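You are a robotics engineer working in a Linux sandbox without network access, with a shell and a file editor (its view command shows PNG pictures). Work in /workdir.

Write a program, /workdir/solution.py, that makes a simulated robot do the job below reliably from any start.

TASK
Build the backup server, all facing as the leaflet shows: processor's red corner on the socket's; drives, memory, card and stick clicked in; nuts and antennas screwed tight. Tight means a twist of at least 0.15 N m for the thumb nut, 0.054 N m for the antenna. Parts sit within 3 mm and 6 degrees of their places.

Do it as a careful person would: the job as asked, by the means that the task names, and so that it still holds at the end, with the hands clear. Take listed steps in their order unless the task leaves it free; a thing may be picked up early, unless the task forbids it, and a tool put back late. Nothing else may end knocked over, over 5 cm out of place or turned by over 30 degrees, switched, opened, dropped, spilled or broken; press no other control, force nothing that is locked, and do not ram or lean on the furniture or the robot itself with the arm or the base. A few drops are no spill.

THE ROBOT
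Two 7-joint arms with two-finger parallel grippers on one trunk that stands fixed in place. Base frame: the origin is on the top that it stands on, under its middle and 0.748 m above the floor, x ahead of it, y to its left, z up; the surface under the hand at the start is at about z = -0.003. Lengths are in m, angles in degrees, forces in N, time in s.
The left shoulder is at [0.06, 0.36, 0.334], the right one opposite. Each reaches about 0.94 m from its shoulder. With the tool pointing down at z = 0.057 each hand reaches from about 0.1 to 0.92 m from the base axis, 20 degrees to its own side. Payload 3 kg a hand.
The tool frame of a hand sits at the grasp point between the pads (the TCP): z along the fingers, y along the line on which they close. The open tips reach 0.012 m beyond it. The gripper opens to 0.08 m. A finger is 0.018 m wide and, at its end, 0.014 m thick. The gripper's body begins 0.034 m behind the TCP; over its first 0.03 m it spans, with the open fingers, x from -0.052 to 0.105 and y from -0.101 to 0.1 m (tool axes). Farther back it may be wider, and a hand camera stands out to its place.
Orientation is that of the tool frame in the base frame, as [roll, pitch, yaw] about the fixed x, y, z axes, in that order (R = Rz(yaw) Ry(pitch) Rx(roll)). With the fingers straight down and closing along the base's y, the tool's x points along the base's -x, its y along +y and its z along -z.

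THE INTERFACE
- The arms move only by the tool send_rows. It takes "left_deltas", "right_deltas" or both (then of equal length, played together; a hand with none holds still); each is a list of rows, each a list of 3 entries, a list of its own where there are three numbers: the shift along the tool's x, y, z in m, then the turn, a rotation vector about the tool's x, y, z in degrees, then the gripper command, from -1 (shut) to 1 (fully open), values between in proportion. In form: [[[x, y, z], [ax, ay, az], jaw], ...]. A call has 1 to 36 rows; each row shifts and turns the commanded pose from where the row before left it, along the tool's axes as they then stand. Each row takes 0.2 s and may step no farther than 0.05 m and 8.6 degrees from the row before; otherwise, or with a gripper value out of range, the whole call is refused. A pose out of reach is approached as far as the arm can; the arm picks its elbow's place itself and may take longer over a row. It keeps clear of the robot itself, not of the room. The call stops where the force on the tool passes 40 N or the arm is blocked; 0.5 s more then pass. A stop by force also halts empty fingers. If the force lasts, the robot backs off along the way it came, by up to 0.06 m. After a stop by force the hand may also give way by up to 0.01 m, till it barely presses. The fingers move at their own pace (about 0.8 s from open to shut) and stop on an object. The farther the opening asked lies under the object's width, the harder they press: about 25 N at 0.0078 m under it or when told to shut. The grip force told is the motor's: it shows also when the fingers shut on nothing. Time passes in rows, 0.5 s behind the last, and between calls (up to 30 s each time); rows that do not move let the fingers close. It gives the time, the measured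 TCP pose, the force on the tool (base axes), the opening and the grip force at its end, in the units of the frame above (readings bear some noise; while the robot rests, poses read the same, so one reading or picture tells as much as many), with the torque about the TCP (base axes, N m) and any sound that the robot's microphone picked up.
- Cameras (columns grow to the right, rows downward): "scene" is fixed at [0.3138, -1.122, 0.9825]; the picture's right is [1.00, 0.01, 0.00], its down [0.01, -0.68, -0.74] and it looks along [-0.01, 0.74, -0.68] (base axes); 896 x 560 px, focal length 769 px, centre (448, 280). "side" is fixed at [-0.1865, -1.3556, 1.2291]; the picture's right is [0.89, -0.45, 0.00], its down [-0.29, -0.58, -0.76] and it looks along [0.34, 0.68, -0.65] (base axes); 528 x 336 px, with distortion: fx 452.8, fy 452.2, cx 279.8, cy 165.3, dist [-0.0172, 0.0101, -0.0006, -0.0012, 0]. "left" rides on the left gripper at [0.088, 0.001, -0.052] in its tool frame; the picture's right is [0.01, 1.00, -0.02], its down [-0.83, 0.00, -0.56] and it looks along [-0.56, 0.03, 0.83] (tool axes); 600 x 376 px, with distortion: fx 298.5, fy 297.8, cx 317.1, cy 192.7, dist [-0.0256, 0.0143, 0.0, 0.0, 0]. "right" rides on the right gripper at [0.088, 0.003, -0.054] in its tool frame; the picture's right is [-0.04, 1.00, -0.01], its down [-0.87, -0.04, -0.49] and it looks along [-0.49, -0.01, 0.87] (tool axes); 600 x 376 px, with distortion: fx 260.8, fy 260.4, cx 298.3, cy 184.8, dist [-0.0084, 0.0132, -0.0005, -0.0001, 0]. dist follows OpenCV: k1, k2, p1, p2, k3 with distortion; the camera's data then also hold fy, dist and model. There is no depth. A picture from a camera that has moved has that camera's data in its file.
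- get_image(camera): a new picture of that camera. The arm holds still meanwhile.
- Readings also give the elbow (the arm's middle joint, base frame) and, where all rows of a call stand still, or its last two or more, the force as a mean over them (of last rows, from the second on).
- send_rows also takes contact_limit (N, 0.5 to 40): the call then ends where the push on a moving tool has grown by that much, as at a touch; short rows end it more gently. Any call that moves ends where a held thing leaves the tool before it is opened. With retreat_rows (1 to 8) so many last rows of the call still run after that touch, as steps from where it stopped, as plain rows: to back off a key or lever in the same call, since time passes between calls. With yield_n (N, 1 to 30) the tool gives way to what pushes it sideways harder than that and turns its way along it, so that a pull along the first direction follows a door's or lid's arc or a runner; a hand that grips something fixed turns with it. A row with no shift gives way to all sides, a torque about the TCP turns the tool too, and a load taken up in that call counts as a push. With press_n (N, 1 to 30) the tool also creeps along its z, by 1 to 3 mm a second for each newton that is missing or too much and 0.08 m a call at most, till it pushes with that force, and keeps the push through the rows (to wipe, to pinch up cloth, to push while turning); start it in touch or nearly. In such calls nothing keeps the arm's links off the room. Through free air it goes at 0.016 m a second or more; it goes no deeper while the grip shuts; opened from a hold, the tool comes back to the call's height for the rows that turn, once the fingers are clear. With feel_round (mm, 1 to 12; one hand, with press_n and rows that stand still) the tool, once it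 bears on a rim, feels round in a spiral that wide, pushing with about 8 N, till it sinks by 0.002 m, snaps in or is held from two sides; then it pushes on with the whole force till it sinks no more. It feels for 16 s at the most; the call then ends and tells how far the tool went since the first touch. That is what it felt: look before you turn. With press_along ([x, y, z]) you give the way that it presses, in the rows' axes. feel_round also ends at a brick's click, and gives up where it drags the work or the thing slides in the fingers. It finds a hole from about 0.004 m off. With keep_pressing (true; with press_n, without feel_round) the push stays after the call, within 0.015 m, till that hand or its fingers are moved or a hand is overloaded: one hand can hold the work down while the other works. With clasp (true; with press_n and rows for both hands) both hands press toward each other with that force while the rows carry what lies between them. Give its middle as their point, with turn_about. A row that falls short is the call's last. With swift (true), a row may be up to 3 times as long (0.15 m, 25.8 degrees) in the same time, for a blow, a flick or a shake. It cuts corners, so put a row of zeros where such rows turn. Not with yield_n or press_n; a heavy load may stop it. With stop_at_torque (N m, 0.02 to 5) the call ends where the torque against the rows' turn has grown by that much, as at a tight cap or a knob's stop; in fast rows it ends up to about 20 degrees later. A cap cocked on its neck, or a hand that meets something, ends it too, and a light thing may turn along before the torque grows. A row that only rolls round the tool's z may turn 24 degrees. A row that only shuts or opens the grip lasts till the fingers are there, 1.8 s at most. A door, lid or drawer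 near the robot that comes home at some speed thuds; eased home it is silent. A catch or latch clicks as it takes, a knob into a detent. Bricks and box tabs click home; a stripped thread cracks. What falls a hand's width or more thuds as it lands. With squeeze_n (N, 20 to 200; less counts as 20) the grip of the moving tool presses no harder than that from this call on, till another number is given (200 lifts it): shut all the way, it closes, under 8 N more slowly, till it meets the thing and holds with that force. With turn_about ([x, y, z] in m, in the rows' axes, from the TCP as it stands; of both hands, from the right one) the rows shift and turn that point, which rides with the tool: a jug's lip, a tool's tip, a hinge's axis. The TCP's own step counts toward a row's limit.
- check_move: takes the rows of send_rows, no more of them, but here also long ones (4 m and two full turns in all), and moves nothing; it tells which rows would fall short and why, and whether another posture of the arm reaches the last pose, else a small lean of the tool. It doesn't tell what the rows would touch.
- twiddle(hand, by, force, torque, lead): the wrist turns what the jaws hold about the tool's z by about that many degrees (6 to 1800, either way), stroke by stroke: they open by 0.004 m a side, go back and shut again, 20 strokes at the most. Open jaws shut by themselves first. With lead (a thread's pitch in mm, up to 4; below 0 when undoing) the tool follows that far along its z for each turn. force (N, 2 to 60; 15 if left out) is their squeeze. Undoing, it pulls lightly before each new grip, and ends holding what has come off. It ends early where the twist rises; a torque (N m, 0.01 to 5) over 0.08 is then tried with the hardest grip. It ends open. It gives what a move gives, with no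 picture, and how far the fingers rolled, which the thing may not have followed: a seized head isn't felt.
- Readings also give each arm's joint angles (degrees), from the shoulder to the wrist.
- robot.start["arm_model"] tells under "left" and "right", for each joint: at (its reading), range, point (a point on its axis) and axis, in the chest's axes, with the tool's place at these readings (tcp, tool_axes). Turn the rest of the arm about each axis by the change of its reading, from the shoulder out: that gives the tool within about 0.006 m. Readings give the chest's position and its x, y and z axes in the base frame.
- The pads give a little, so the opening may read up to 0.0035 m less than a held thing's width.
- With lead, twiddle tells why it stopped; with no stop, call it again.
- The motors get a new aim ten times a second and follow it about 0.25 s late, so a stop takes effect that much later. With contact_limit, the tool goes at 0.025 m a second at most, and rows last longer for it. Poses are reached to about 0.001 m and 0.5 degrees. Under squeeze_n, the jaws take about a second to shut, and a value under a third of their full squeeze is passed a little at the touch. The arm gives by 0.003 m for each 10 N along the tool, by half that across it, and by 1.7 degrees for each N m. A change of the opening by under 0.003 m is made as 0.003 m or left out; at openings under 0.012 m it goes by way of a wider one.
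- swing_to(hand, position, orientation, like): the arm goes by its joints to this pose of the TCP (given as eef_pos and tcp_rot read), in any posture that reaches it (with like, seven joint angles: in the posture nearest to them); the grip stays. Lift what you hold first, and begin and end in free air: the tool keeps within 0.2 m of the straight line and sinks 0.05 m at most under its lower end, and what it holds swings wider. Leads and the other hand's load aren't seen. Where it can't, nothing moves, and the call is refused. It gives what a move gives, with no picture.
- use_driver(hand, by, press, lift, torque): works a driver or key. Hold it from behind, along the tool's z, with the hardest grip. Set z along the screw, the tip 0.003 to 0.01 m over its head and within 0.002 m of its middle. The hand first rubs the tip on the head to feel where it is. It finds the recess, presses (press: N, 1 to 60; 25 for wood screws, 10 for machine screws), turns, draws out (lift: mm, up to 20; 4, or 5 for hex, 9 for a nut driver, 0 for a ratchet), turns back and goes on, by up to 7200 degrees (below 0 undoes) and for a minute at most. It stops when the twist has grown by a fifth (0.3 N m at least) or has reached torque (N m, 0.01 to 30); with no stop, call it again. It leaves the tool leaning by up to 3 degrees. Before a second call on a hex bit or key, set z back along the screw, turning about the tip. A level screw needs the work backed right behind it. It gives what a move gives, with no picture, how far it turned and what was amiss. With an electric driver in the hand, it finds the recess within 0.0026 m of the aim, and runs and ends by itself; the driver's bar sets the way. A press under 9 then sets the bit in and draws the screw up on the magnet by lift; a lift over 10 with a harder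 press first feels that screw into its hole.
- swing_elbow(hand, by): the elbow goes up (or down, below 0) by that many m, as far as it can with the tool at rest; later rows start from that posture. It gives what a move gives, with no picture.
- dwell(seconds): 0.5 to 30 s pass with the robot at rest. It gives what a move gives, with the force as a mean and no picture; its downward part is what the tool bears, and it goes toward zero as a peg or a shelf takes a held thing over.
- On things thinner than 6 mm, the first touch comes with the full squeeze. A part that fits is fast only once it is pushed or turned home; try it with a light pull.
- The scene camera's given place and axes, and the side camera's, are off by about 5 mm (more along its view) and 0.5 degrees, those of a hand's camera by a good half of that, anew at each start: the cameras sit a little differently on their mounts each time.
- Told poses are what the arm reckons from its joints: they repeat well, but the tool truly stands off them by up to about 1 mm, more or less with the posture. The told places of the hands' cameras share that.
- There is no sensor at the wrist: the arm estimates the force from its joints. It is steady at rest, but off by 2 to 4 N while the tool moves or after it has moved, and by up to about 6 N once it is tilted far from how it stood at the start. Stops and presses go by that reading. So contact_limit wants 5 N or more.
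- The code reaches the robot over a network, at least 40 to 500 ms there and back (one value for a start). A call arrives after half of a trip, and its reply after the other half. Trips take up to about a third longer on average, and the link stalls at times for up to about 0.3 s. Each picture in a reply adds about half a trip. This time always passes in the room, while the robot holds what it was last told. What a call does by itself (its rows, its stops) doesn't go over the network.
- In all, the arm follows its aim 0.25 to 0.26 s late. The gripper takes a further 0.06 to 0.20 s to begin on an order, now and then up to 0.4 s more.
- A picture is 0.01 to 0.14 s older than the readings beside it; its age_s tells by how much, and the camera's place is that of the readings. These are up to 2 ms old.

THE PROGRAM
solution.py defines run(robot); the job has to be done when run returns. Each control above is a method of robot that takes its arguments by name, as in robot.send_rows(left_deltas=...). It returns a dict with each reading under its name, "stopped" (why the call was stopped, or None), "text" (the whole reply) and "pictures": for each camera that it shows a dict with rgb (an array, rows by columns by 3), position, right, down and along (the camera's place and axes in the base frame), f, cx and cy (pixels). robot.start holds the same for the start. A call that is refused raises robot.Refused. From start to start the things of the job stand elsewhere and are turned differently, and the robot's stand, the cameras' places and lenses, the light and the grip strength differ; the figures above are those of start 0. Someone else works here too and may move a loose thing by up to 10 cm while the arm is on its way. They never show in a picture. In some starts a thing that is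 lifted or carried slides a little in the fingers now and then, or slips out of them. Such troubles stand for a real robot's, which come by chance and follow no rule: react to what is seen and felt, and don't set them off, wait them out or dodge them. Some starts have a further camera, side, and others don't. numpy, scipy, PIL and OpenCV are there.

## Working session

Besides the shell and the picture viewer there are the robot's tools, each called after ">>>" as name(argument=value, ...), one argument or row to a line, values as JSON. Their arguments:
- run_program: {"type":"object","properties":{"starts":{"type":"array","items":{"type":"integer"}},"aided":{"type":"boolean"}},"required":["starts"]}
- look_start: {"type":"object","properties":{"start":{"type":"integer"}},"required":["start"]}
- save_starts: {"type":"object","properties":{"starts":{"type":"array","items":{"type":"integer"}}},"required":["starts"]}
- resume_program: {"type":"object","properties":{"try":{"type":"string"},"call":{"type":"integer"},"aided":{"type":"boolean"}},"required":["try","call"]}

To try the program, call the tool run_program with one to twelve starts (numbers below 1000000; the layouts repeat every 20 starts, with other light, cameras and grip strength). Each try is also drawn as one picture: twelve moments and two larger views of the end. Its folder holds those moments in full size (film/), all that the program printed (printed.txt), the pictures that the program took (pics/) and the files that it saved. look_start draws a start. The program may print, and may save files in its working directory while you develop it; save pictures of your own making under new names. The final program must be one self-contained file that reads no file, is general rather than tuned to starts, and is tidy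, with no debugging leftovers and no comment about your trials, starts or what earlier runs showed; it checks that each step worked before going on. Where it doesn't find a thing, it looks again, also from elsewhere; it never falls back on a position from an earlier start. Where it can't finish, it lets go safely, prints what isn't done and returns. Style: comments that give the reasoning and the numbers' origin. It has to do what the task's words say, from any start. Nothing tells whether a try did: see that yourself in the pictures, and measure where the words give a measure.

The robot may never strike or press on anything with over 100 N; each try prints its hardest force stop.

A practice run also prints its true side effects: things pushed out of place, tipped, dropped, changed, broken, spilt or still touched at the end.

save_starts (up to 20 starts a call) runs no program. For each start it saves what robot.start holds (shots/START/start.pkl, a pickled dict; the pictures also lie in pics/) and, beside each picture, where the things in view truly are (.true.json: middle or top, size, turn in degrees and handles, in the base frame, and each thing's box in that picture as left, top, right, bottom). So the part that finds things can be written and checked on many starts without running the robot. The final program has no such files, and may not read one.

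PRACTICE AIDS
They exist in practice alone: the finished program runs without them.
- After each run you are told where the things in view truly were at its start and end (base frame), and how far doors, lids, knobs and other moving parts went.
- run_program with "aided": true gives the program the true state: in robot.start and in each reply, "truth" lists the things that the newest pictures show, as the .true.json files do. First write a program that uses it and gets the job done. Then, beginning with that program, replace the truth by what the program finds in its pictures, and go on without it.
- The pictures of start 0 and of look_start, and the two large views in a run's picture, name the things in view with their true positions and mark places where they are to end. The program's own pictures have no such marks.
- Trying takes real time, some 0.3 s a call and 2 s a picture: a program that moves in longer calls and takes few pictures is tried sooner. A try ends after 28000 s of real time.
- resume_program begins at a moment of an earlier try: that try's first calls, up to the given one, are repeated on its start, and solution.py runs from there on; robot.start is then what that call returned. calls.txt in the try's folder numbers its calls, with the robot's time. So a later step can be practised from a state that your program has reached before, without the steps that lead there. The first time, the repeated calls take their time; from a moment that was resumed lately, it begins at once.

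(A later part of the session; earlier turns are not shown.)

```bash
cd /workdir && cat src/20_geom.py src/30_models.py
```

```text
# ---------------------------------------------------------------------------------------------
# Poses (4 x 4, millimetres and degrees) and shapes
# ---------------------------------------------------------------------------------------------

UP = np.array([0.0, 0.0, 1.0])


def shift(x=0.0, y=0.0, z=0.0):
    pose = np.eye(4)
    pose[:3, 3] = x, y, z
    return pose


def turn(x=0.0, y=0.0, z=0.0):
    """The turn by this rotation vector."""
    pose = np.eye(4)
    pose[:3, :3] = cv2.Rodrigues(np.radians([x, y, z]))[0]
    return pose


def inverse(pose):
    out = np.eye(4)
    out[:3, :3] = pose[:3, :3].T
    out[:3, 3] = -pose[:3, :3].T @ pose[:3, 3]
    return out


def apply(pose, points):
    return np.asarray(points, float) @ pose[:3, :3].T + pose[:3, 3]


def rotvec(pose):
    return Rotation.from_matrix(pose[:3, :3]).as_rotvec(degrees=True)


def nudged(pose, step, about):
    """The pose shifted by step[:3] and turned by step[3:6] round a point, in the outer axes."""
    return shift(*(about + step[:3])) @ turn(*step[3:6]) @ shift(*-about) @ pose


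def apart(one, other):
    """The distance and the angle between two poses."""
    step = inverse(one) @ other
    return np.array([length(step[:3, 3]), length(rotvec(step))])


def yaw_of(pose):
    return np.degrees(np.arctan2(pose[1, 0], pose[0, 0]))


def lean_of(pose):
    return np.degrees(np.arccos(np.clip(pose[2, 2], -1, 1)))


def wrap(angle, period=360.0):
    return (angle + period / 2) % period - period / 2


def length(vector):
    return np.linalg.norm(vector, axis=-1)


def unit(vector):
    return vector / (length(vector)[..., None] + 1e-12)


def oblong(x, y, dx, dy, z):
    return np.array([[x + a * dx / 2, y + b * dy / 2, z] for a, b in ((-1, -1), (1, -1), (1, 1), (-1, 1))])


def ring(x, y, diameter, z, corners=24):
    angle = np.arange(corners) * 2 * np.pi / corners
    return np.c_[x + diameter / 2 * np.cos(angle), y + diameter / 2 * np.sin(angle), np.full(corners, z)]


class Piece:
    """A convex prism between two loops, or (without the lower loop) a flat mark on a face.

    `edges` names those that show well in a picture: t(op), s(ides), b(ottom).
    """

    def __init__(self, lower, upper, edges='tsb', at=np.eye(4)):
        self.upper = apply(at, upper)
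        self.lower = None if lower is None else apply(at, lower)
        self.edges = edges
        self.normal = at[:3, 2]
        self.round = len(upper) > 8
        if lower is not None:
            self.sides = unit(np.cross(np.roll(self.lower, -1, 0) - self.lower, self.upper - self.lower))

    def lines(self):
        """Each edge as (start, end, normal of one face, of the other, whether it is a crease)."""
        count = len(self.upper)
        for i in range(count):
            j = (i + 1) % count
            side = self.normal if self.lower is None else self.sides[i]
            if 't' in self.edges:
                yield self.upper[i], self.upper[j], self.normal, side, True
            if self.lower is not None and 'b' in self.edges:
                yield self.lower[i], self.lower[j], -self.normal, side, True
            if self.lower is not None and 's' in self.edges:
                yield self.lower[i], self.upper[i], self.sides[i - 1], side, not self.round

    def frame(self):
        """Points at most 6 mm apart on all edges: two convex pieces cannot meet between them."""
        lower, upper = (loop[::3 if self.round else 1] for loop in (self.lower, self.upper))
        ends = zip(np.vstack([lower, upper, lower]), np.vstack([np.roll(lower, 1, 0), np.roll(upper, 1, 0), upper]))
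        return np.vstack([np.linspace(a, b, int(length(b - a) / 6) + 1, endpoint=False) for a, b in ends])

    def planes(self):
        """Rows (n, d) with n . x < d inside; a third of a round piece's sides is enough for that."""
        pick = slice(None, None, 3 if self.round else 1)
        normals = np.vstack([self.normal, -self.normal, self.sides[pick]])
        points = np.vstack([self.upper[0], self.lower[0], self.lower[pick]])
        return np.c_[normals, (normals * points).sum(1)]


def block(x, y, dx, dy, z0, z1, *more, **named):
    return Piece(oblong(x, y, dx, dy, z0), oblong(x, y, dx, dy, z1), *more, **named)


def rod(x, y, d0, d1, z0, z1, *more, **named):
    return Piece(ring(x, y, d0, z0), ring(x, y, d1, z1), *more, **named)


def mark(loop, *more, **named):
    return Piece(None, loop, *more, **named)


class Shape:
    """Pieces, with points along their edges to look for in pictures."""

    def __init__(self, pieces, spacing=2.0):
        self.pieces = pieces
        rows = []
        for a, b, one, other, crease in (line for piece in pieces for line in piece.lines()):
            count = max(1, round(length(b - a) / spacing))
            for part in (np.arange(count) + 1) / (count + 1):
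                rows.append(np.r_[a + (b - a) * part, unit(b - a), one, other, crease, length(b - a) / count])
        rows = np.array(rows).reshape(-1, 14)
        self.points, self.along, self.one, self.other = (rows[:, i:i + 3] for i in (0, 3, 6, 9))
        self.crease, self.share = rows[:, 12] > 0, rows[:, 13]
        planes = [piece.planes() for piece in pieces if piece.lower is not None]
        self.planes = np.vstack(planes)
        self.first = np.cumsum([0] + [len(p) for p in planes[:-1]])
        self.corners = np.vstack([loop for p in pieces if p.lower is not None for loop in (p.lower, p.upper)])
        self.frame = np.vstack([piece.frame() for piece in pieces if piece.lower is not None])
        self.low, self.high = self.corners.min(0), self.corners.max(0)
        self.middle, self.radius = (self.low + self.high) / 2, length(self.high - self.low) / 2

    def distance(self, points):
        """How far each point is outside; beside an edge it is somewhat farther than that."""
        outside = points @ self.planes[:, :3].T - self.planes[:, 3]
        return np.maximum.reduceat(outside, self.first, axis=-1).min(-1)

    def cover(self, points, eye):
        """For each point, the share of its way to the eye after which the last piece is left behind: 0 if it shows."""
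        outside = points @ self.planes[:, :3].T - self.planes[:, 3]
        closing = outside - (self.planes[:, :3] @ eye - self.planes[:, 3])
        crossing = outside / np.where(np.abs(closing) < 1e-9, 1e-9, closing)
        enters = np.maximum.reduceat(np.where(closing > -1e-9, crossing, 0), self.first, axis=1)
        leaves = np.minimum.reduceat(np.where(closing > -1e-9, 1, crossing), self.first, axis=1).clip(0, 1)
        return (leaves * (enters < leaves)).max(1)

    def hides(self, points, eye):
        return self.cover(points, eye) > 0


class Body:
    """A shape of some size at some pose."""

    def __init__(self, shape, pose, scale=1.0):
        self.shape, self.pose, self.scale = shape, pose, scale

    def at(self, pose):
        return Body(self.shape, pose, self.scale)

    def spun(self, angle, axis=UP):
        """The body turned round its middle."""
        return self.at(nudged(self.pose, np.r_[0, 0, 0, angle * axis], self.middle))

    def world(self, points):
        return apply(self.pose, np.asarray(points, float) * self.scale)

    def local(self, points):
        return apply(inverse(self.pose), points) / self.scale

    @property
    def middle(self):
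        return self.world(self.shape.middle)

    @property
    def corners(self):
        return self.world(self.shape.corners)

    @property
    def bottom(self):
        return self.corners[:, 2].min()

    def hides(self, points, eye):
        return self.shape.hides(self.local(points), self.local(eye))

    def distance(self, points):
        return self.shape.distance(self.local(points)) * self.scale

    def gap(self, other):
        """The free room between two bodies; beyond 30 mm only roughly."""
        rough = length(self.middle - other.middle) - self.shape.radius * self.scale - other.shape.radius * other.scale
        if rough > 30:
            return rough
        return min(a.distance(b.world(b.shape.frame)).min() for a, b in ((self, other), (other, self)))


# ---------------------------------------------------------------------------------------------
# The kit. Sizes are those of the parts at a tray length of 280 mm; the common scale is measured.
# A part stands on its origin, is thinnest along its y, and shows its label or chip towards -y.
# ---------------------------------------------------------------------------------------------

FRONT = turn(x=90)                  # lays a drawing in (x, height) on a part's front
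BACK = turn(z=180) @ FRONT
UPRIGHT, FLAT, ON_EDGE, UPSIDE_DOWN = (turn(),), (FRONT, BACK), (turn(y=90), turn(y=-90)), (turn(x=180),)
SOCKET = (-83, -36)
STUDS = [(-119, -36), (-47, -36)]
POSTS = [(36, 68), (116, 68)]
MEMORY_SLOTS = [(-83, 54), (-83, 24)]
BAYS = [(34, -4), (62, -4), (90, -4), (118, -4)]
CARD_SLOT, CELL_SLOT, STICK_SLOT = (-12, 40), (-12, -50), (76, -66)
PRINT_TOP = 19
PITCH = 0.8                         # of an M5 thread


def lattice(xs, ys, zs):
    return np.stack(np.meshgrid(xs, ys, zs), axis=-1).reshape(-1, 3)


def slot(place, outer, mouth, top, edges):
    return [block(*place, *outer, PRINT_TOP, top, edges=edges), mark(oblong(*place, *mouth, top))]


def server_pieces():
    pieces = [block(0, 0, 280, 174, 0, 16, edges=''), block(0, 0, 270, 164, 16, PRINT_TOP, edges='t'),
              block(76, -4, 107.6, 81.7, PRINT_TOP, 56, edges='ts'),
              block(*SOCKET, 47.4, 47.4, PRINT_TOP, 23, edges='b')]
    pieces += [mark(oblong(*bay, 10.5, 71, 56)) for bay in BAYS]
    for place in MEMORY_SLOTS:
        pieces += slot(place, (77, 12), (68.6, 3.6), 29, 'tsb')
    pieces += slot(CARD_SLOT, (12, 63), (3.7, 54.7), 29, 'ts')
    pieces += slot(CELL_SLOT, (11.8, 29), (4.2, 21.2), 28, 'ts')
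    pieces += slot(STICK_SLOT, (19, 11.4), (12.6, 5), 32, 'ts')
    for angle in (0, 90, 180, 270):
        corner = shift(*SOCKET) @ turn(z=angle)
        pieces += [block(side * 18, 21.5, 11.5, 4.4, 23, 26.5, edges='', at=corner) for side in (-1, 1)]
        wall = [(23.7, 23.7), (12.2, 23.7), (12.2, 19.3), (19.3, 19.3), (19.3, 12.2), (23.7, 12.2)]
        pieces.append(mark([(x, y, 26.5) for x, y in wall], at=corner))
    for stud, post in zip(STUDS, POSTS):
        pieces += [rod(*stud, 5, 5, PRINT_TOP, 80, edges=''), rod(*post, 10, 5, PRINT_TOP, 39, edges='')]
    return pieces


SERVER = Shape(server_pieces(), 3.0)
TRAY = Shape(SERVER.pieces[:2])

# An A3 sheet that leans back by 30 degrees, with the dark view from above in its lowest row.
LEAN_BACK = turn(z=-90) @ turn(x=60)
LEAFLET = Shape([block(0, 148.5, 420, 297, -4, 0, 't', LEAN_BACK), mark(oblong(119, 46, 112, 70, 0), at=LEAN_BACK)], 6)
MAT, PEDESTAL = 8.4, 17.6           # what the parts stand on, over the table
HOLDER_TOP = 30                     # of the tallest holder on a mat


@dataclass(eq=False)
class Kind:
    """A sort of part."""

    name: str
    shape: Shape
    colour: str             # by which it stands out ...
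    depths: tuple           # ... this far under its top
    places: list            # of its seats on the server
    yaw: float              # on the server, as the leaflet shows it
    period: int             # the turn after which it looks the same
    rim: float              # the height of its bottom where it first meets its seat,
    floor: float            # and where it is home
    tips: float             # how far over its bottom the fingertips stay, clear of holder and seat
    headings: int           # the hand can take it at each multiple of this turn
    fallen: tuple = FLAT    # how else it may lie
    mouth: float = 4.5      # how far under the rim it sinks without force, at least
    clicks: bool = False
    thread: tuple = (0, 0)  # the least and the most degrees by which a screwed part is run down
    tight: float = 0.0      # the twist in N m that the task asks of a screwed part
    front: tuple = ()       # two sets of points that tell how it faces: the first is the redder one
    ends: tuple = ()        # two heights that tell which way up it is: its faces are redder at the first
    underside: tuple = ()   # a colour, where its underside alone has that, and where to compare with (else with white)

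    @property
    def depth(self):
        return self.rim - self.floor

    @property
    def entry(self):
        """So far under the rim it counts as in its seat: about halfway between the two cases."""
        return 0.55 * self.mouth


PROCESSOR = Kind(
    'processor', Shape([block(0, 0, 37.5, 37.5, 0, 2, 'b'), block(0, 0, 34.8, 34.8, 2, 5.2, 'tb'),
                        mark([(-17, -17, 5.2), (-5, -17, 5.2), (-17, -5, 5.2)])]),
    'steel', (0.5,), [SOCKET], yaw=0, period=360, rim=26.5, floor=23, tips=0.4,
    headings=90, fallen=(), mouth=3.2, front=([(-13.5, -13.5, 5.8)], [(-4, -4, 5.8)]),
    underside=('green', lattice((-6, 6), (-6, 6), 5.8)))
MEMORY = Kind(
    'memory module', Shape([block(0, 0, 68, 3, 0, 32), *(mark(oblong(x, 19.8, 12.2, 14.5, 1.6), at=face)
                                                         for x in (-24, -8, 8, 24) for face in (FRONT, BACK))], 3),
    'teal', (1.5,), MEMORY_SLOTS, yaw=0, period=180, rim=29, floor=21, tips=13,
    headings=90, mouth=2.0, clicks=True, ends=(2.5, 29.5))
CARD = Kind(
    'network card', Shape([block(0, 0, 54, 3, 0, 48), block(0, 27, 25.5, 23, 1.5, 4, 't', FRONT)]),
    'red', (3,), [CARD_SLOT], yaw=90, period=360, rim=29, floor=21, tips=27,
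    headings=90, mouth=2.0, clicks=True, ends=(45.5, 2.5),
    front=(lattice((-20, 20), -1.8, (24, 34, 43)), lattice((-7, 7), -4.3, (24, 33))))
CELL = Kind(
    'coin cell', Shape([rod(0, 10, 20, 20, -1.6, 1.6, at=FRONT)]),
    'steel', (1.5,), [CELL_SLOT], yaw=90, period=180, rim=28, floor=20.5, tips=10.5, headings=90)
HEAT_SINK = Kind(
    'heat sink', Shape([block(0, 0, 88, 48, 0, 4), *(mark(ring(x, 0, 6.8, 4, 12)) for x in (-36, 36)),
                        *(block(4.8 * k, 0, 2, 48, 4, 28, 'ts' if abs(k) == 5 else 't') for k in range(-5, 6))], 4),
    'steel', (24.5,), [SOCKET], yaw=0, period=180, rim=80, floor=28.5, tips=8,
    headings=180, fallen=FLAT + UPSIDE_DOWN)
FAN = Kind(
    'cooling fan', Shape([block(0, 0, 88, 50, 0, 12), *(mark(ring(x, 0, size, 0, 12 if x else 24), at=face)
                                                        for x, size in ((0, 44.4), (0, 18), (-36, 7), (36, 7))
                                                        for face in (shift(z=12), *UPSIDE_DOWN))], 3),
    'black', (1,), [SOCKET], yaw=0, period=180, rim=80, floor=56.5, tips=2, headings=180,
    underside=('black', lattice((-4, 0, 4), 0, 12.2), lattice((-3, 0, 3), (-5.5, 5.5), 12.2)))      # a strut over its hub
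NUT = Kind(
    'thumb nut', Shape([rod(0, 0, 22, 22, 4, 16), rod(0, 0, 12, 12, 0, 4, 'sb'), mark(ring(0, 0, 5.5, 16, 12))]),
    'yellow', (2,), STUDS, yaw=0, period=30, rim=80, floor=68.5, tips=5,
    headings=30, fallen=FLAT + UPSIDE_DOWN, thread=(1440, 2160), tight=0.15)
ANTENNA = Kind(
    'antenna', Shape([rod(0, 0, 12, 8, 14, 100, 'ts'), rod(0, 0, 12, 12, 0, 14, 'sb')], 4),
    'black', (8, 60), POSTS, yaw=0, period=30, rim=39, floor=30.3, tips=78,
    headings=30, thread=(720, 720), tight=0.054)
STICK = Kind(
    'boot stick', Shape([block(0, 0, 17.2, 7.4, 13, 51.5), block(0, 0, 12, 4.5, 0, 13, 'sb')]),
    'yellow', (4,), [STICK_SLOT], yaw=0, period=180, rim=32, floor=21, tips=38,
    headings=90, fallen=FLAT + ON_EDGE, mouth=3.8, clicks=True, ends=(45, 6.5))
DRIVE = Kind(
    'hard drive', Shape([block(0, 0, 70, 9.5, 0, 100), mark(oblong(0, 68, 58, 48, 4.8), at=FRONT)], 3),
    'steel', (1,), BAYS, yaw=90, period=360, rim=56, floor=20.5, tips=80,
    headings=90, fallen=FLAT + ON_EDGE, clicks=True, ends=(64, 36),
    front=(lattice((-22, 0, 22), -5.1, (55, 80, 87)), lattice((-25, 0, 25), 0, 100.3)))
LEAFLET_ORDER = [PROCESSOR, MEMORY, CARD, CELL, HEAT_SINK, FAN, NUT, ANTENNA, STICK, DRIVE]
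PLAINEST_FIRST = [FAN, HEAT_SINK, MEMORY, DRIVE, CARD, STICK, ANTENNA, PROCESSOR, NUT, CELL]

# The hand in the tool's frame (a finger from its pad outwards), and its camera in its own.
TIP = 12
FINGER = Shape([block(0, 7, 18, 14, -6, TIP), Piece(oblong(0, 20, 21, 12, -22), oblong(0, 10, 18, 8, -6)),
                block(0, 20, 27, 28, -36, -24)])
PALM = Shape([Piece(oblong(0, 0, 62, 206, -105), oblong(0, 0, 38, 200, -34)), block(-36, 0, 34, 44, -82, -43.5),
              rod(0, 0, 96, 96, -270, -105), block(0, 0, 40, 190, -150, -105)])
CAMERA = Shape([block(0, 0, 28, 28, -26, 2), block(0, 45, 10, 62, -20, -8)])
COLUMN = Shape([rod(0, 0, 160, 160, -340, 60)])         # under a shoulder; the robot keeps the hands off it
# The trunk's foot, plate and pole, with the 8 mm at which the arms begin to swerve.
TRUNK = Shape([rod(0, 0, 126, 126, 0, 90), block(-12, 0, 200, 66, 80, 118),
               block(0, 0, 50, 50, 0, 500, at=shift(z=100) @ turn(y=-14))])
```

```bash
cd /workdir && sed -n 1,420p src/60_job.py
```

```text
# ---------------------------------------------------------------------------------------------
# The job
# ---------------------------------------------------------------------------------------------

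CLEAR_HEIGHT = 155          # over the tallest thing (an antenna on the server), wherever it may stand
GENTLE_STEP = 10            # a row's length near things: 50 mm/s, at which a late stop stays under 100 N
SLIDE = 13                  # a part may hang that much lower than it was taken, and still be held
ATTEMPTS = 18


class Job:
    def __init__(self, robot):
        self.arms = [Arm(robot, 'left'), Arm(robot, 'right')]
        self.scene = Scene([arm.shoulder for arm in self.arms])
        self.working = None         # the one arm that is over the table
        self.grip = None            # while a part is in the hand

    # Getting about -----------------------------------------------------------------------------

    def park(self, arm):
        """Take the hand aside, and turn the narrow side of the shoulder to the work."""
        if apart(arm.aim, arm.aside).max() > 5:
            arm.follow(arm.route(arm.aim, arm.aside, arm.aside[2, 3]))
        arm.swing(arm.aside, arm.posture(arm.aside, -45 * arm.side))

    def use(self, arm):
        """The hands do not keep clear of each other by themselves, so one works at a time."""
        if arm is not self.working:
            if self.working is not None:
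                self.park(self.working)
            arm.swing(arm.aside)
            self.working = arm

    def arms_in_turn(self):
        return sorted(self.arms, key=lambda arm: arm is not self.working)

    def moving(self, arm, pose, grip):
        """The hand at that pose, with what it carries."""
        if grip is None:
            return arm.hand(pose, arm.opening)
        return arm.hand(pose, grip.width) + [grip.part.body.at(pose @ inverse(grip.hold))]

    def clear_height(self, arm, pose, grip):
        """The height of the tool at which it and its load pass over everything but the leaflet."""
        return CLEAR_HEIGHT + pose[2, 3] - min(body.bottom for body in self.moving(arm, pose, grip))

    def way(self, arm, start, end, grip=None):
        """The lowest way that keeps 12 mm from everything, or else the one that keeps farthest."""
        def room(pose):
            return self.scene.room(self.moving(arm, pose, grip), grip and grip.part)

        def ways():
            if length((end - start)[:2, 3]) < 120:
                yield [], arm.route(start, end), []
                lowest = max(start[2, 3], end[2, 3])
            else:
                lowest = max(self.clear_height(arm, pose, grip) for pose in (start, end))
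            for height, straight in itertools.product(lowest + np.array([0, 40, 90, 150, 220]), (0, 50)):
                a, b = (shift(z=np.clip(height - pose[2, 3], 0, straight)) @ pose for pose in (start, end))
                yield [a] * bool(straight), arm.route(a, b, height), [end] * bool(straight)

        tried, enough = [], min(12, room(start) - 0.5, room(end) - 0.5)
        for up, across, down in ways():
            tried.append((up + across + down, min(map(room, across))))
            if tried[-1][1] > enough:
                break
        if best(tried)[1] < min(enough, 5): log('  TIGHT WAY', round(best(tried)[1], 1), round(enough, 1)) #dev
        return best(tried)[0]

    def go(self, arm, pose, step=ROW_SHIFT):
        self.use(arm)
        arm.move(self.way(arm, arm.aim, pose, self.grip), step)

    def untwist(self, onwards=None):
        """Swing into the plain posture, and on to over a further pose, high enough for the 50 mm that a swing may sink.

        Led by rows towards its shoulder or away from it, an arm twists, and from there it does not get far.
        """
        arm, twisted = self.working, abs(self.working.joints[2]) > 50 or abs(self.working.joints[4]) > 70
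        for more in (50, 120, 190) if twisted or onwards is not None else ():
            height = self.clear_height(arm, arm.aim, self.grip) + more
            here, there = (arm.eased(shift(z=max(height - pose[2, 3], 0)) @ pose)
                           for pose in (arm.aim, arm.aim if onwards is None else onwards))
            if all(self.scene.room(self.moving(arm, pose, self.grip), self.grip and self.grip.part) > 40
                   for pose in arm.route(here, there)[::-2]):
                before = np.round(arm.joints) #dev
                arm.follow(self.way(arm, arm.aim, here, self.grip), 3 * GENTLE_STEP)
                for pose in [here] * bool(twisted) + [there] * (onwards is not None):
                    arm.swing(pose)
                log('  untwist', more, before, np.round(arm.joints), quiet=abs(arm.joints[2]) < 50) #dev
                return

    def look_from(self, arm, poses):
        """A list with the picture from the first of the poses that is free and in reach, if any is."""
        self.use(arm)
        free = (pose for pose in poses if abs(arm.twist(pose)) < 155
                and self.scene.room(self.moving(arm, pose, self.grip), self.grip and self.grip.part) > 18)
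        for pose in itertools.islice(free, 10):
            way = self.way(arm, arm.aim, pose, self.grip)
            if arm.reaches(way):
                arm.follow(way)
                return [self.look(arm)]
        log('  no viewpoint') #dev
        return []

    # Looking -----------------------------------------------------------------------------------

    def look(self, arm):
        view = arm.look()
        if self.grip is not None:
            self.grip.part.body = self.grip.part.body.at(arm.pose @ inverse(self.grip.hold))
            view.load = [self.grip.part.body]
        return view

    def sweep(self, arm, xs, ys):
        """Pictures from over a grid of places; higher ahead, where the leaflet stands 260 mm tall."""
        places = [(x, y) for row, y in enumerate(ys) for x in xs[::-1 if row % 2 else 1]]
        return [view for x, y in places for view in self.look_from(
            arm, (arm.viewpoint(np.array([x, y, max(340, 200 + 0.45 * x)]), 0, 0, (380 - x) / 20 - more)
                  for more in (0, 15, 30)))]

    def sweep_table(self):
        return [view for arm in self.arms_in_turn()
                for view in self.sweep(arm, (230, 370, 490), arm.side * np.array([440, 270, 100]))]

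    def views_round(self, arm, middle, nearer=0):
        """Pictures of a place from above and from all round it."""
        bearing, views = np.degrees(np.arctan2(*(middle - arm.shoulder)[1::-1])), []
        for twist, slant, distance in ((0, 0, 280), (75, 20, 260), (-10, 38, 240), (-90, 20, 260), (-175, 40, 240)):
            views += self.look_from(arm, (arm.viewpoint(middle, distance - nearer + more, bearing + arm.side * twist,
                                                        slant + (30 - slant) * more / 100) for more in (0, 40, 80)))
        return views

    def survey(self):
        """Find the server, measure the cameras' mounts on it, and find the parts."""
        scene = self.scene
        views = self.sweep_table()
        scene.server = find_server(views)
        leaflet = find_leaflet(views, scene.server.pose[2, 3])
        scene.fixed.append(leaflet.at(shift(x=-5) @ leaflet.pose))      # it is known no better than that
        near = [view for arm in self.arms_in_turn() for view in self.views_round(arm, scene.server.middle)]
        around = near + [view for view in views if view.sees(scene.server.corners).mean() > 0.9]
        # A picture that is first laid on the wrong edges comes right once the others have shown the mounts' errors.
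        for ways in (leeway(4, 8, 0.3, 1.5), leeway(4, 4, 0.2, 1), leeway(2, 2, 0.1, 0.4)):
            scene.server = calibrate(scene.server, around, ways)
        scene.table = scene.server.pose[2, 3]
        balance(scene.server, around)
        log('server', six(scene.server.pose), scene.server.scale, len(around), 'leaflet', six(leaflet.pose)); dump_cal(self) #dev
        scene.ground, scene.first_server = find_ground(views, scene.server), scene.server
        scene.find_parts(views)
        for view in views + near:
            scene.first_backdrops.append(scene.backdrop(view))
            del view.rgb                                        # the backdrop keeps enough of it

    def likeliest(self, part, views, area):
        """A lost part as (body, merit). Where the pictures leave a doubt, look at the likeliest places from nearer."""
        scene, kind, asked = self.scene, part.kind, []
        of_server = sorted(views, key=lambda view: view.sees(scene.server.corners).mean())[-4:]
        if views and of_server[-1].sees(scene.server.corners).mean() > 0.5 and not self.track_server(of_server):
            self.find_server_again(self.working)
        dump_case(self, part, views, area) #dev
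        found = scene.search_anew(part, views, area)
        hints = [(body.middle, merit) for body, merit in found]
        if part.was_lost:
            hints.append((np.r_[part.last_seen[:2], scene.table + HOLDER_TOP], 0.45))
        for place, merit in sorted(hints, key=lambda hint: -hint[1]):
            if best(found)[1] < min(SURE, merit + 0.25) and len(asked) < 3 and all(length(place - other) > 50 for other in asked):
                log('  closer', round(merit, 2), place.round()) #dev
                asked.append(place)
                near = self.views_round(self.arms[int(place[1] < 0)], place, 50)
                shown = near + sorted(views, key=lambda view: length(view.eye - place))[:6 - len(near)]
                dump_case(self, part, shown, area_round(place, kind.shape.radius + 50)) #dev
                found = [pair for pair in found if length(pair[0].middle - place) > 30]
                found += scene.search_anew(part, shown, area_round(place, kind.shape.radius + 50))
                views = views + near
        body, merit = best(found)
        log('  found', kind.name, round(merit, 2), body and (np.array(body.note), six(body.pose), true_error(part, body))) #dev
        return body and faced(kind, body, views, scene.bodies(), True), merit

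    def look_again(self, part):
        """Look for a part round the place where it was last, and then over the whole table."""
        found = []
        if part.was_lost:
            x, y = np.clip(part.last_seen[0], 260, 440), part.last_seen[1]
            views = self.sweep(self.arms[int(y < 0)], (x - 70, x + 70), (y - 90, y, y + 90))
            found.append(self.likeliest(part, views, area_round(part.last_seen, 220)))
        if best(found)[1] < LIKELY:
            found.append(self.likeliest(part, self.sweep_table(), WORK_AREA))
        if best(found)[1] < 0.6 * LIKELY:                       # near pictures will check on a weak find
            raise Trouble('it is nowhere to be seen')
        part.body = best(found)[0]
        self.scene.note_seat(part)
        if part.seat is not None: log('  SEAT') #dev

    def close_views(self, grip, leaving=False):
        """Two near pictures of a part: one from about where the grip comes, one at a wide angle to it."""
        arm, tool, views = grip.arm, grip.tool, []
        arm.opening = WIDEST
        aims = [tool, arm.eased(tool_pose(tool[:3, 3], heading_of(tool)), 0.8)]
        aims = aims[:1] if apart(*aims)[1] < 4 else aims
        for angles in [(80, -80, 55, -55, 115, -115), (0, 20, -20, 180)][::-1 if leaving else 1]:
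            poses = [(0.5 * back + 0.4 * abs(abs(angle) - angles[0]), aim @ turn(z=angle) @ shift(z=-back))
                     for aim in aims for angle in angles for back in (65, 100, 135, 175)]
            poses.sort(key=lambda pair: pair[0] + arm.effort(pair[1]))
            views += self.look_from(arm, (pose for _, pose in poses))
        return self.broadside_views(grip, views) + views

    def broadside_views(self, grip, views):
        """A further picture of a plate's face, if those given do not tell its front from its back."""
        arm, kind, body, others = grip.arm, grip.part.kind, grip.part.body, self.scene.bodies(grip.part)
        if kind not in (CARD, DRIVE) or lean_of(body.pose) > 20 or self.scene.other_hand or abs(
                front_shown(kind, body, views, others) - front_shown(kind, body.spun(180), views, others)) > 0.2:
            return []
        log('  broadside', quiet=True) #dev
        poses = [arm.viewpoint(body.world(kind.front[0]).mean(0), distance, yaw_of(body.pose) + side + aside, slant)
                 for distance in (190, 260) for side in (90, -90) for aside in (0, 30, -30) for slant in (35, 45)]
        return self.look_from(arm, sorted(poses, key=arm.effort))

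    def track_server(self, views):
        """Follow the server's small shifts. False if the last picture does not show it where it was."""
        scene, held = self.scene, self.grip and self.grip.part
        before, fits = scene.server.at(shift(z=scene.table - scene.server.pose[2, 3]) @ scene.server.pose), []
        for doubt in (0.3, 1.5):
            scene.put_server(before)
            scene.put_server(fit(before, views, leeway(doubt, 0.1, 0, 0.4 * doubt), scene.bodies(before, held), 150)[0])
            leap = length(scene.server.corners - before.corners).max() > 2      # less likely than a false fit
            fits.append((scene.server, scene.support(views[-1], held) - 0.08 * leap))
        server, score = best(fits)
        log('  server', len(views), six(inverse(before.pose) @ server.pose), [round(f[1], 2) for f in fits], quiet=score > .42 and apart(before.pose, server.pose).max() < 1.5) #dev
        scene.put_server(server if score > 0.35 else before)
        return score > 0.35

    def find_server_again(self, arm):
        scene = self.scene
        x, y = np.clip(scene.server.middle[0], 280, 400), scene.server.middle[1]
        views = self.sweep(arm, (x - 70, x + 70), (y - 110, y + 110, y))
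        server = scene.server.at(find_server(views).pose)
        server.pose[2, 3] = scene.table
        fits = []
        for start in (scene.server, server):
            scene.put_server(start)
            fits.append(fit(start, views, leeway(4, 0.1, 0, 2), scene.bodies(start, self.grip and self.grip.part), 200))
        scene.put_server(best(fits)[0])
        log('  SERVER AGAIN', six(scene.server.pose), [round(f[1], 2) for f in fits]) #dev

    def measure_near(self, part, views):
        """The part as near pictures show it, or None if they do not show it where it was."""
        scene, kind, before = self.scene, part.kind, part.body
        others, area = scene.bodies(part), area_round(before.middle, before.shape.radius + 20)
        (body, score), enough = scene.measure(faced(kind, before, views, others), views, others, 1.2, True), 0.4
        for attitudes in (UPRIGHT, kind.fallen):
            for start, _ in scene.search(kind, views, area, others, attitudes):
                if length(start.middle - before.middle) < 15:
                    other, enough = scene.measure(start, views, others, 1.2, True), 0.27    # its colour is there
                    body, score = other if other[1] > score + 0.02 else (body, score)
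            if score > 0.45 and lean_of(before.pose) < 45:
                break
        self.note = round(score, 2), enough, round(lean_of(body.pose)) #dev
        if score * max(scene.credit(kind, body, views, others), 1) < enough:
            return None
        if lean_of(body.pose) < 8:                              # it leans in its slot, and the fingers will right it
            body = scene.settled(body)
        alike = likenesses(kind, body) + likenesses(kind, body, kind in (CARD, DRIVE, CELL, FAN, PROCESSOR))
        as_planned = min(alike, key=lambda one: apart(one.pose, before.pose)[1])
        return faced(kind, as_planned, views, others, part.was_lost, part.trust)

    def has_left(self, part, views):
        """Whether the pictures show enough of a part's place to tell that it is not there."""
        hiding = self.scene.bodies(part)
        if sum(edges.share.sum() for edges in edges_of(part.body, views, hiding, 1)) < 40:
            return False
        return fit(part.body, views, leeway(2, 5, 1, 3), hiding, 100)[1] < 0.25

    def locate(self, part, views):
        """Measure a part in near pictures. False if it or a neighbour is not where it was."""
        scene, before = self.scene, part.body
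        body = self.measure_near(part, views)
        part.body = body or before
        log('  located', len(views), six(inverse(before.pose) @ part.body.pose), *self.note, true_error(part), faced.note if part.kind.front else '', quiet=self.note[0] > .42 and true_error.size < 1.4 and len(views) > 1 and not self.note[2]) #dev
        gone = [other for other in scene.parts if other is not part and other.body and other.seat is None
                and other.body.gap(before) < 120 and self.has_left(other, views)] + [part] * (body is None)
        for other in gone:
            log('  MOVED', other.kind.name, true_error(other)) #dev
            (other.refute if other is part else other.lose)()
        for other in gone:
            if other.body is None:
                self.look_again(other)
        return not gone and (apart(before.pose, part.body.pose) < (12, 16)).all()

    # Taking a part -----------------------------------------------------------------------------

    def in_reach(self, grip, *onwards):
        """Whether the arm can take the part where it is, and carry it to a further pose of the part."""
        arm = grip.arm
        self.use(arm)
        poses = arm.route(arm.aim, grip.tool, self.clear_height(arm, grip.tool, None))
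        for pose in onwards:
            poses += arm.route(grip.tool, pose @ grip.hold, self.clear_height(arm, grip.tool, grip))
        return arm.reaches(poses)

    def takers(self, giving_arm, part, seats):
        arms = [arm for arm in self.arms if arm is not giving_arm]
        grips = sorted(grips_from_top(arms, part, seats, self.scene.server), key=lambda grip: grip.cost)
        cheapest = {}                                           # of the seats that one hold can go to
        for grip in grips:
            if grip.cost < 170 and grip.hold.tobytes() not in cheapest and fits_at_seat(grip, self.scene):
                cheapest[grip.hold.tobytes()] = grip
        return list(cheapest.values())

    def grip_to_seat(self, arms, part, seats):
        """The easiest grip that takes the part straight to one of the seats, if there is any."""
        scene, beyond = self.scene, set()
        grips = (grip for grip in with_room(grips_from_top(arms, part, seats, scene.server), scene)
                 if (grip.arm, grip.hold.tobytes()) not in beyond and fits_at_seat(grip, scene))
        for grip in itertools.islice(grips, 60):
            log('  option', grip.note, grip.arm.name, 'w', round(grip.width), 'lean', round(180 - lean_of(grip.tool)), 'along', round(grip.hold[0, 3]), quiet=grip.note[0] < 70) #dev
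            if not self.in_reach(grip):
                beyond.add((grip.arm, grip.hold.tobytes()))
            elif self.in_reach(grip, scene.server.pose @ grip.seat):
                return grip
        return None

    def grip_to_hand(self, arms, part, seats):
        """The easiest grip that takes the part to the other hand, if there is any."""
        takers = {arm: self.takers(arm, part, seats) for arm in arms}
        for grip in itertools.islice(with_room(grips_from_above(arms, part), self.scene), 120):
            if any(self.in_reach(grip, pose) for _, pose in meetings(grip, takers[grip.arm])[:2]):
                log('  pick', grip.note, grip.arm.name, 'w', round(grip.width), 'lean', round(180 - lean_of(grip.tool)), six(grip.hold)) #dev
                return grip
        return None

    def grip_to_table(self, arms, part):
        """Any grip at all: the part can be set down in the open, and taken anew there."""
        grips = (grip for source in (grips_from_above, rough_grips)
                 for grip in itertools.islice(with_room(source(arms, part), self.scene), 30))
        grip = next(filter(self.in_reach, grips), None) #dev
        log('  to table', grip and (grip.note, round(grip.width), round(grip.overlap), six(grip.hold))); return grip #dev
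        return next(filter(self.in_reach, grips), None)

    def drag(self, part):
        """Draw a part that lies against something away from it, under the shut fingers."""
        if part.seat is not None or any(stands_in(part.body, holder) for holder in self.scene.holders):
            return
        for arm, tool, way in itertools.islice(drags(self.arms, part, self.scene), 15):
            self.use(arm)
            if arm.reaches(arm.route(arm.aim, tool, self.clear_height(arm, tool, None)) + [shift(*way) @ tool]):
                log('  DRAG', way.round(), round(180 - lean_of(tool)), part.body.middle.round()) #dev
                part.dragged.append(part.body.middle + DRAG * unit(way))
                arm.set_jaws(0)
                self.go(arm, shift(z=HOVER) @ tool, GENTLE_STEP)
                arm.feel_to(shift(z=-3) @ tool, 1.6, 8)
                part.lose()
                arm.lean_on(shift(z=-2) @ arm.pose)             # some 7 N, and less than a card is thick
                arm.follow([shift(*way) @ arm.aim], 4, free=False)
                raise Trouble('it had to be drawn into the open')

    def make_room(self, part):
        """The tall drives may keep the hands off a part. Stand one in a bay, to be clicked in when its turn comes."""
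        drives = [other for other in self.scene.parts if other.kind is DRIVE]
        if part.kind is DRIVE or part.body.gap(self.scene.server) < 10 or not any(
                drive.body and drive.seat is None and length(drive.body.middle - part.body.middle) < 200 for drive in drives):
            return False
        log('  MAKE ROOM') #dev
        self.fill(DRIVE, self.scene.free_places(DRIVE)[-1], loosely=True)
        return True

    def choose(self, part, seats):
        while True:
            if part.body is None:
                self.look_again(part)
            self.untwist()
            if len(part.missed) > 2 * len(part.dragged) + 1:
                self.drag(part)
            arms = self.arms_in_turn()
            grip = self.grip_to_seat(arms, part, seats) if lean_of(part.body.pose) < 50 else None
            if grip is None and part.seat is None:
                if lean_of(part.body.pose) < 8 and self.make_room(part):
                    continue
                grip = self.grip_to_hand(arms, part, seats)
                if grip is None and self.make_room(part):
                    continue
                grip = grip or self.grip_to_table(arms, part)
            if grip is None:
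                part.passed_over += 1
                self.drag(part)
                raise Trouble('no hand gets at it')
            return grip

    def approach(self, grip):
        grip.arm.set_jaws(grip.opening)
        self.go(grip.arm, grip.hover, GENTLE_STEP)

    def close_on(self, grip):
        """From the hover, go over the part and shut the fingers."""
        arm, part = grip.arm, grip.part
        part.missed.append(grip.tips)                           # till it is known to have worked
        arm.feel_to(grip.tool, 4, 15)
        short, back = (arm.pose - grip.tool)[:3, 3], unit((grip.hover - grip.tool)[:3, 3])
        if length(np.cross(short, back)) > 2.5 or short @ back > max(2.5, 0.4 * grip.overlap):
            raise Trouble('the fingers do not get round it')
        if short @ back > 1.5:                                  # one stands on a holder or a mat's edge
            arm.follow([shift(*0.7 * back) @ arm.pose], 2)
        hold = between_pads(inverse(part.body.pose) @ arm.pose, grip.hold)
        arm.set_jaws(0)
        log('  width', round(arm.width, 1), round(grip.width, 1), arm.reply[arm.name + '_grasp_force'], arm.force, quiet=abs(arm.width - grip.width + 1) < 1.5) #dev
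        if not max(grip.width - 5, 0.9) < arm.width < grip.width + 2.5:         # the pads give by up to 3.5 mm
            if (part.seat is not None or part.was_lost) and arm.width < grip.width / 3 and not self.scene.other_hand:
                part.refute()
            raise Trouble('the fingers did not close on it')
        part.missed.pop()
        part.trust = 0.15
        grip.hold, grip.width, self.grip, arm.heard = hold, arm.width, grip, ''

    def lift_out(self):
        """Draw the part out of its holder, twisting it to and fro: if it jammed, the light mat would come along."""
        arm, shape = self.grip.arm, self.grip.part.kind.shape
        twist = min(4.5, np.degrees(0.8 / shape.high[0]))       # its ends move by a little more than the slot's play
        steps = [(0, 0, 0.6 * row, 0, 0, twist * np.sin(row * np.pi / 3)) for row in range(1, 25)] + [(0, 0, 24, 0, 0, 0)]
        arm.move([nudged(arm.aim, np.array(step), self.grip.part.body.middle) for step in steps], 2.5)
```

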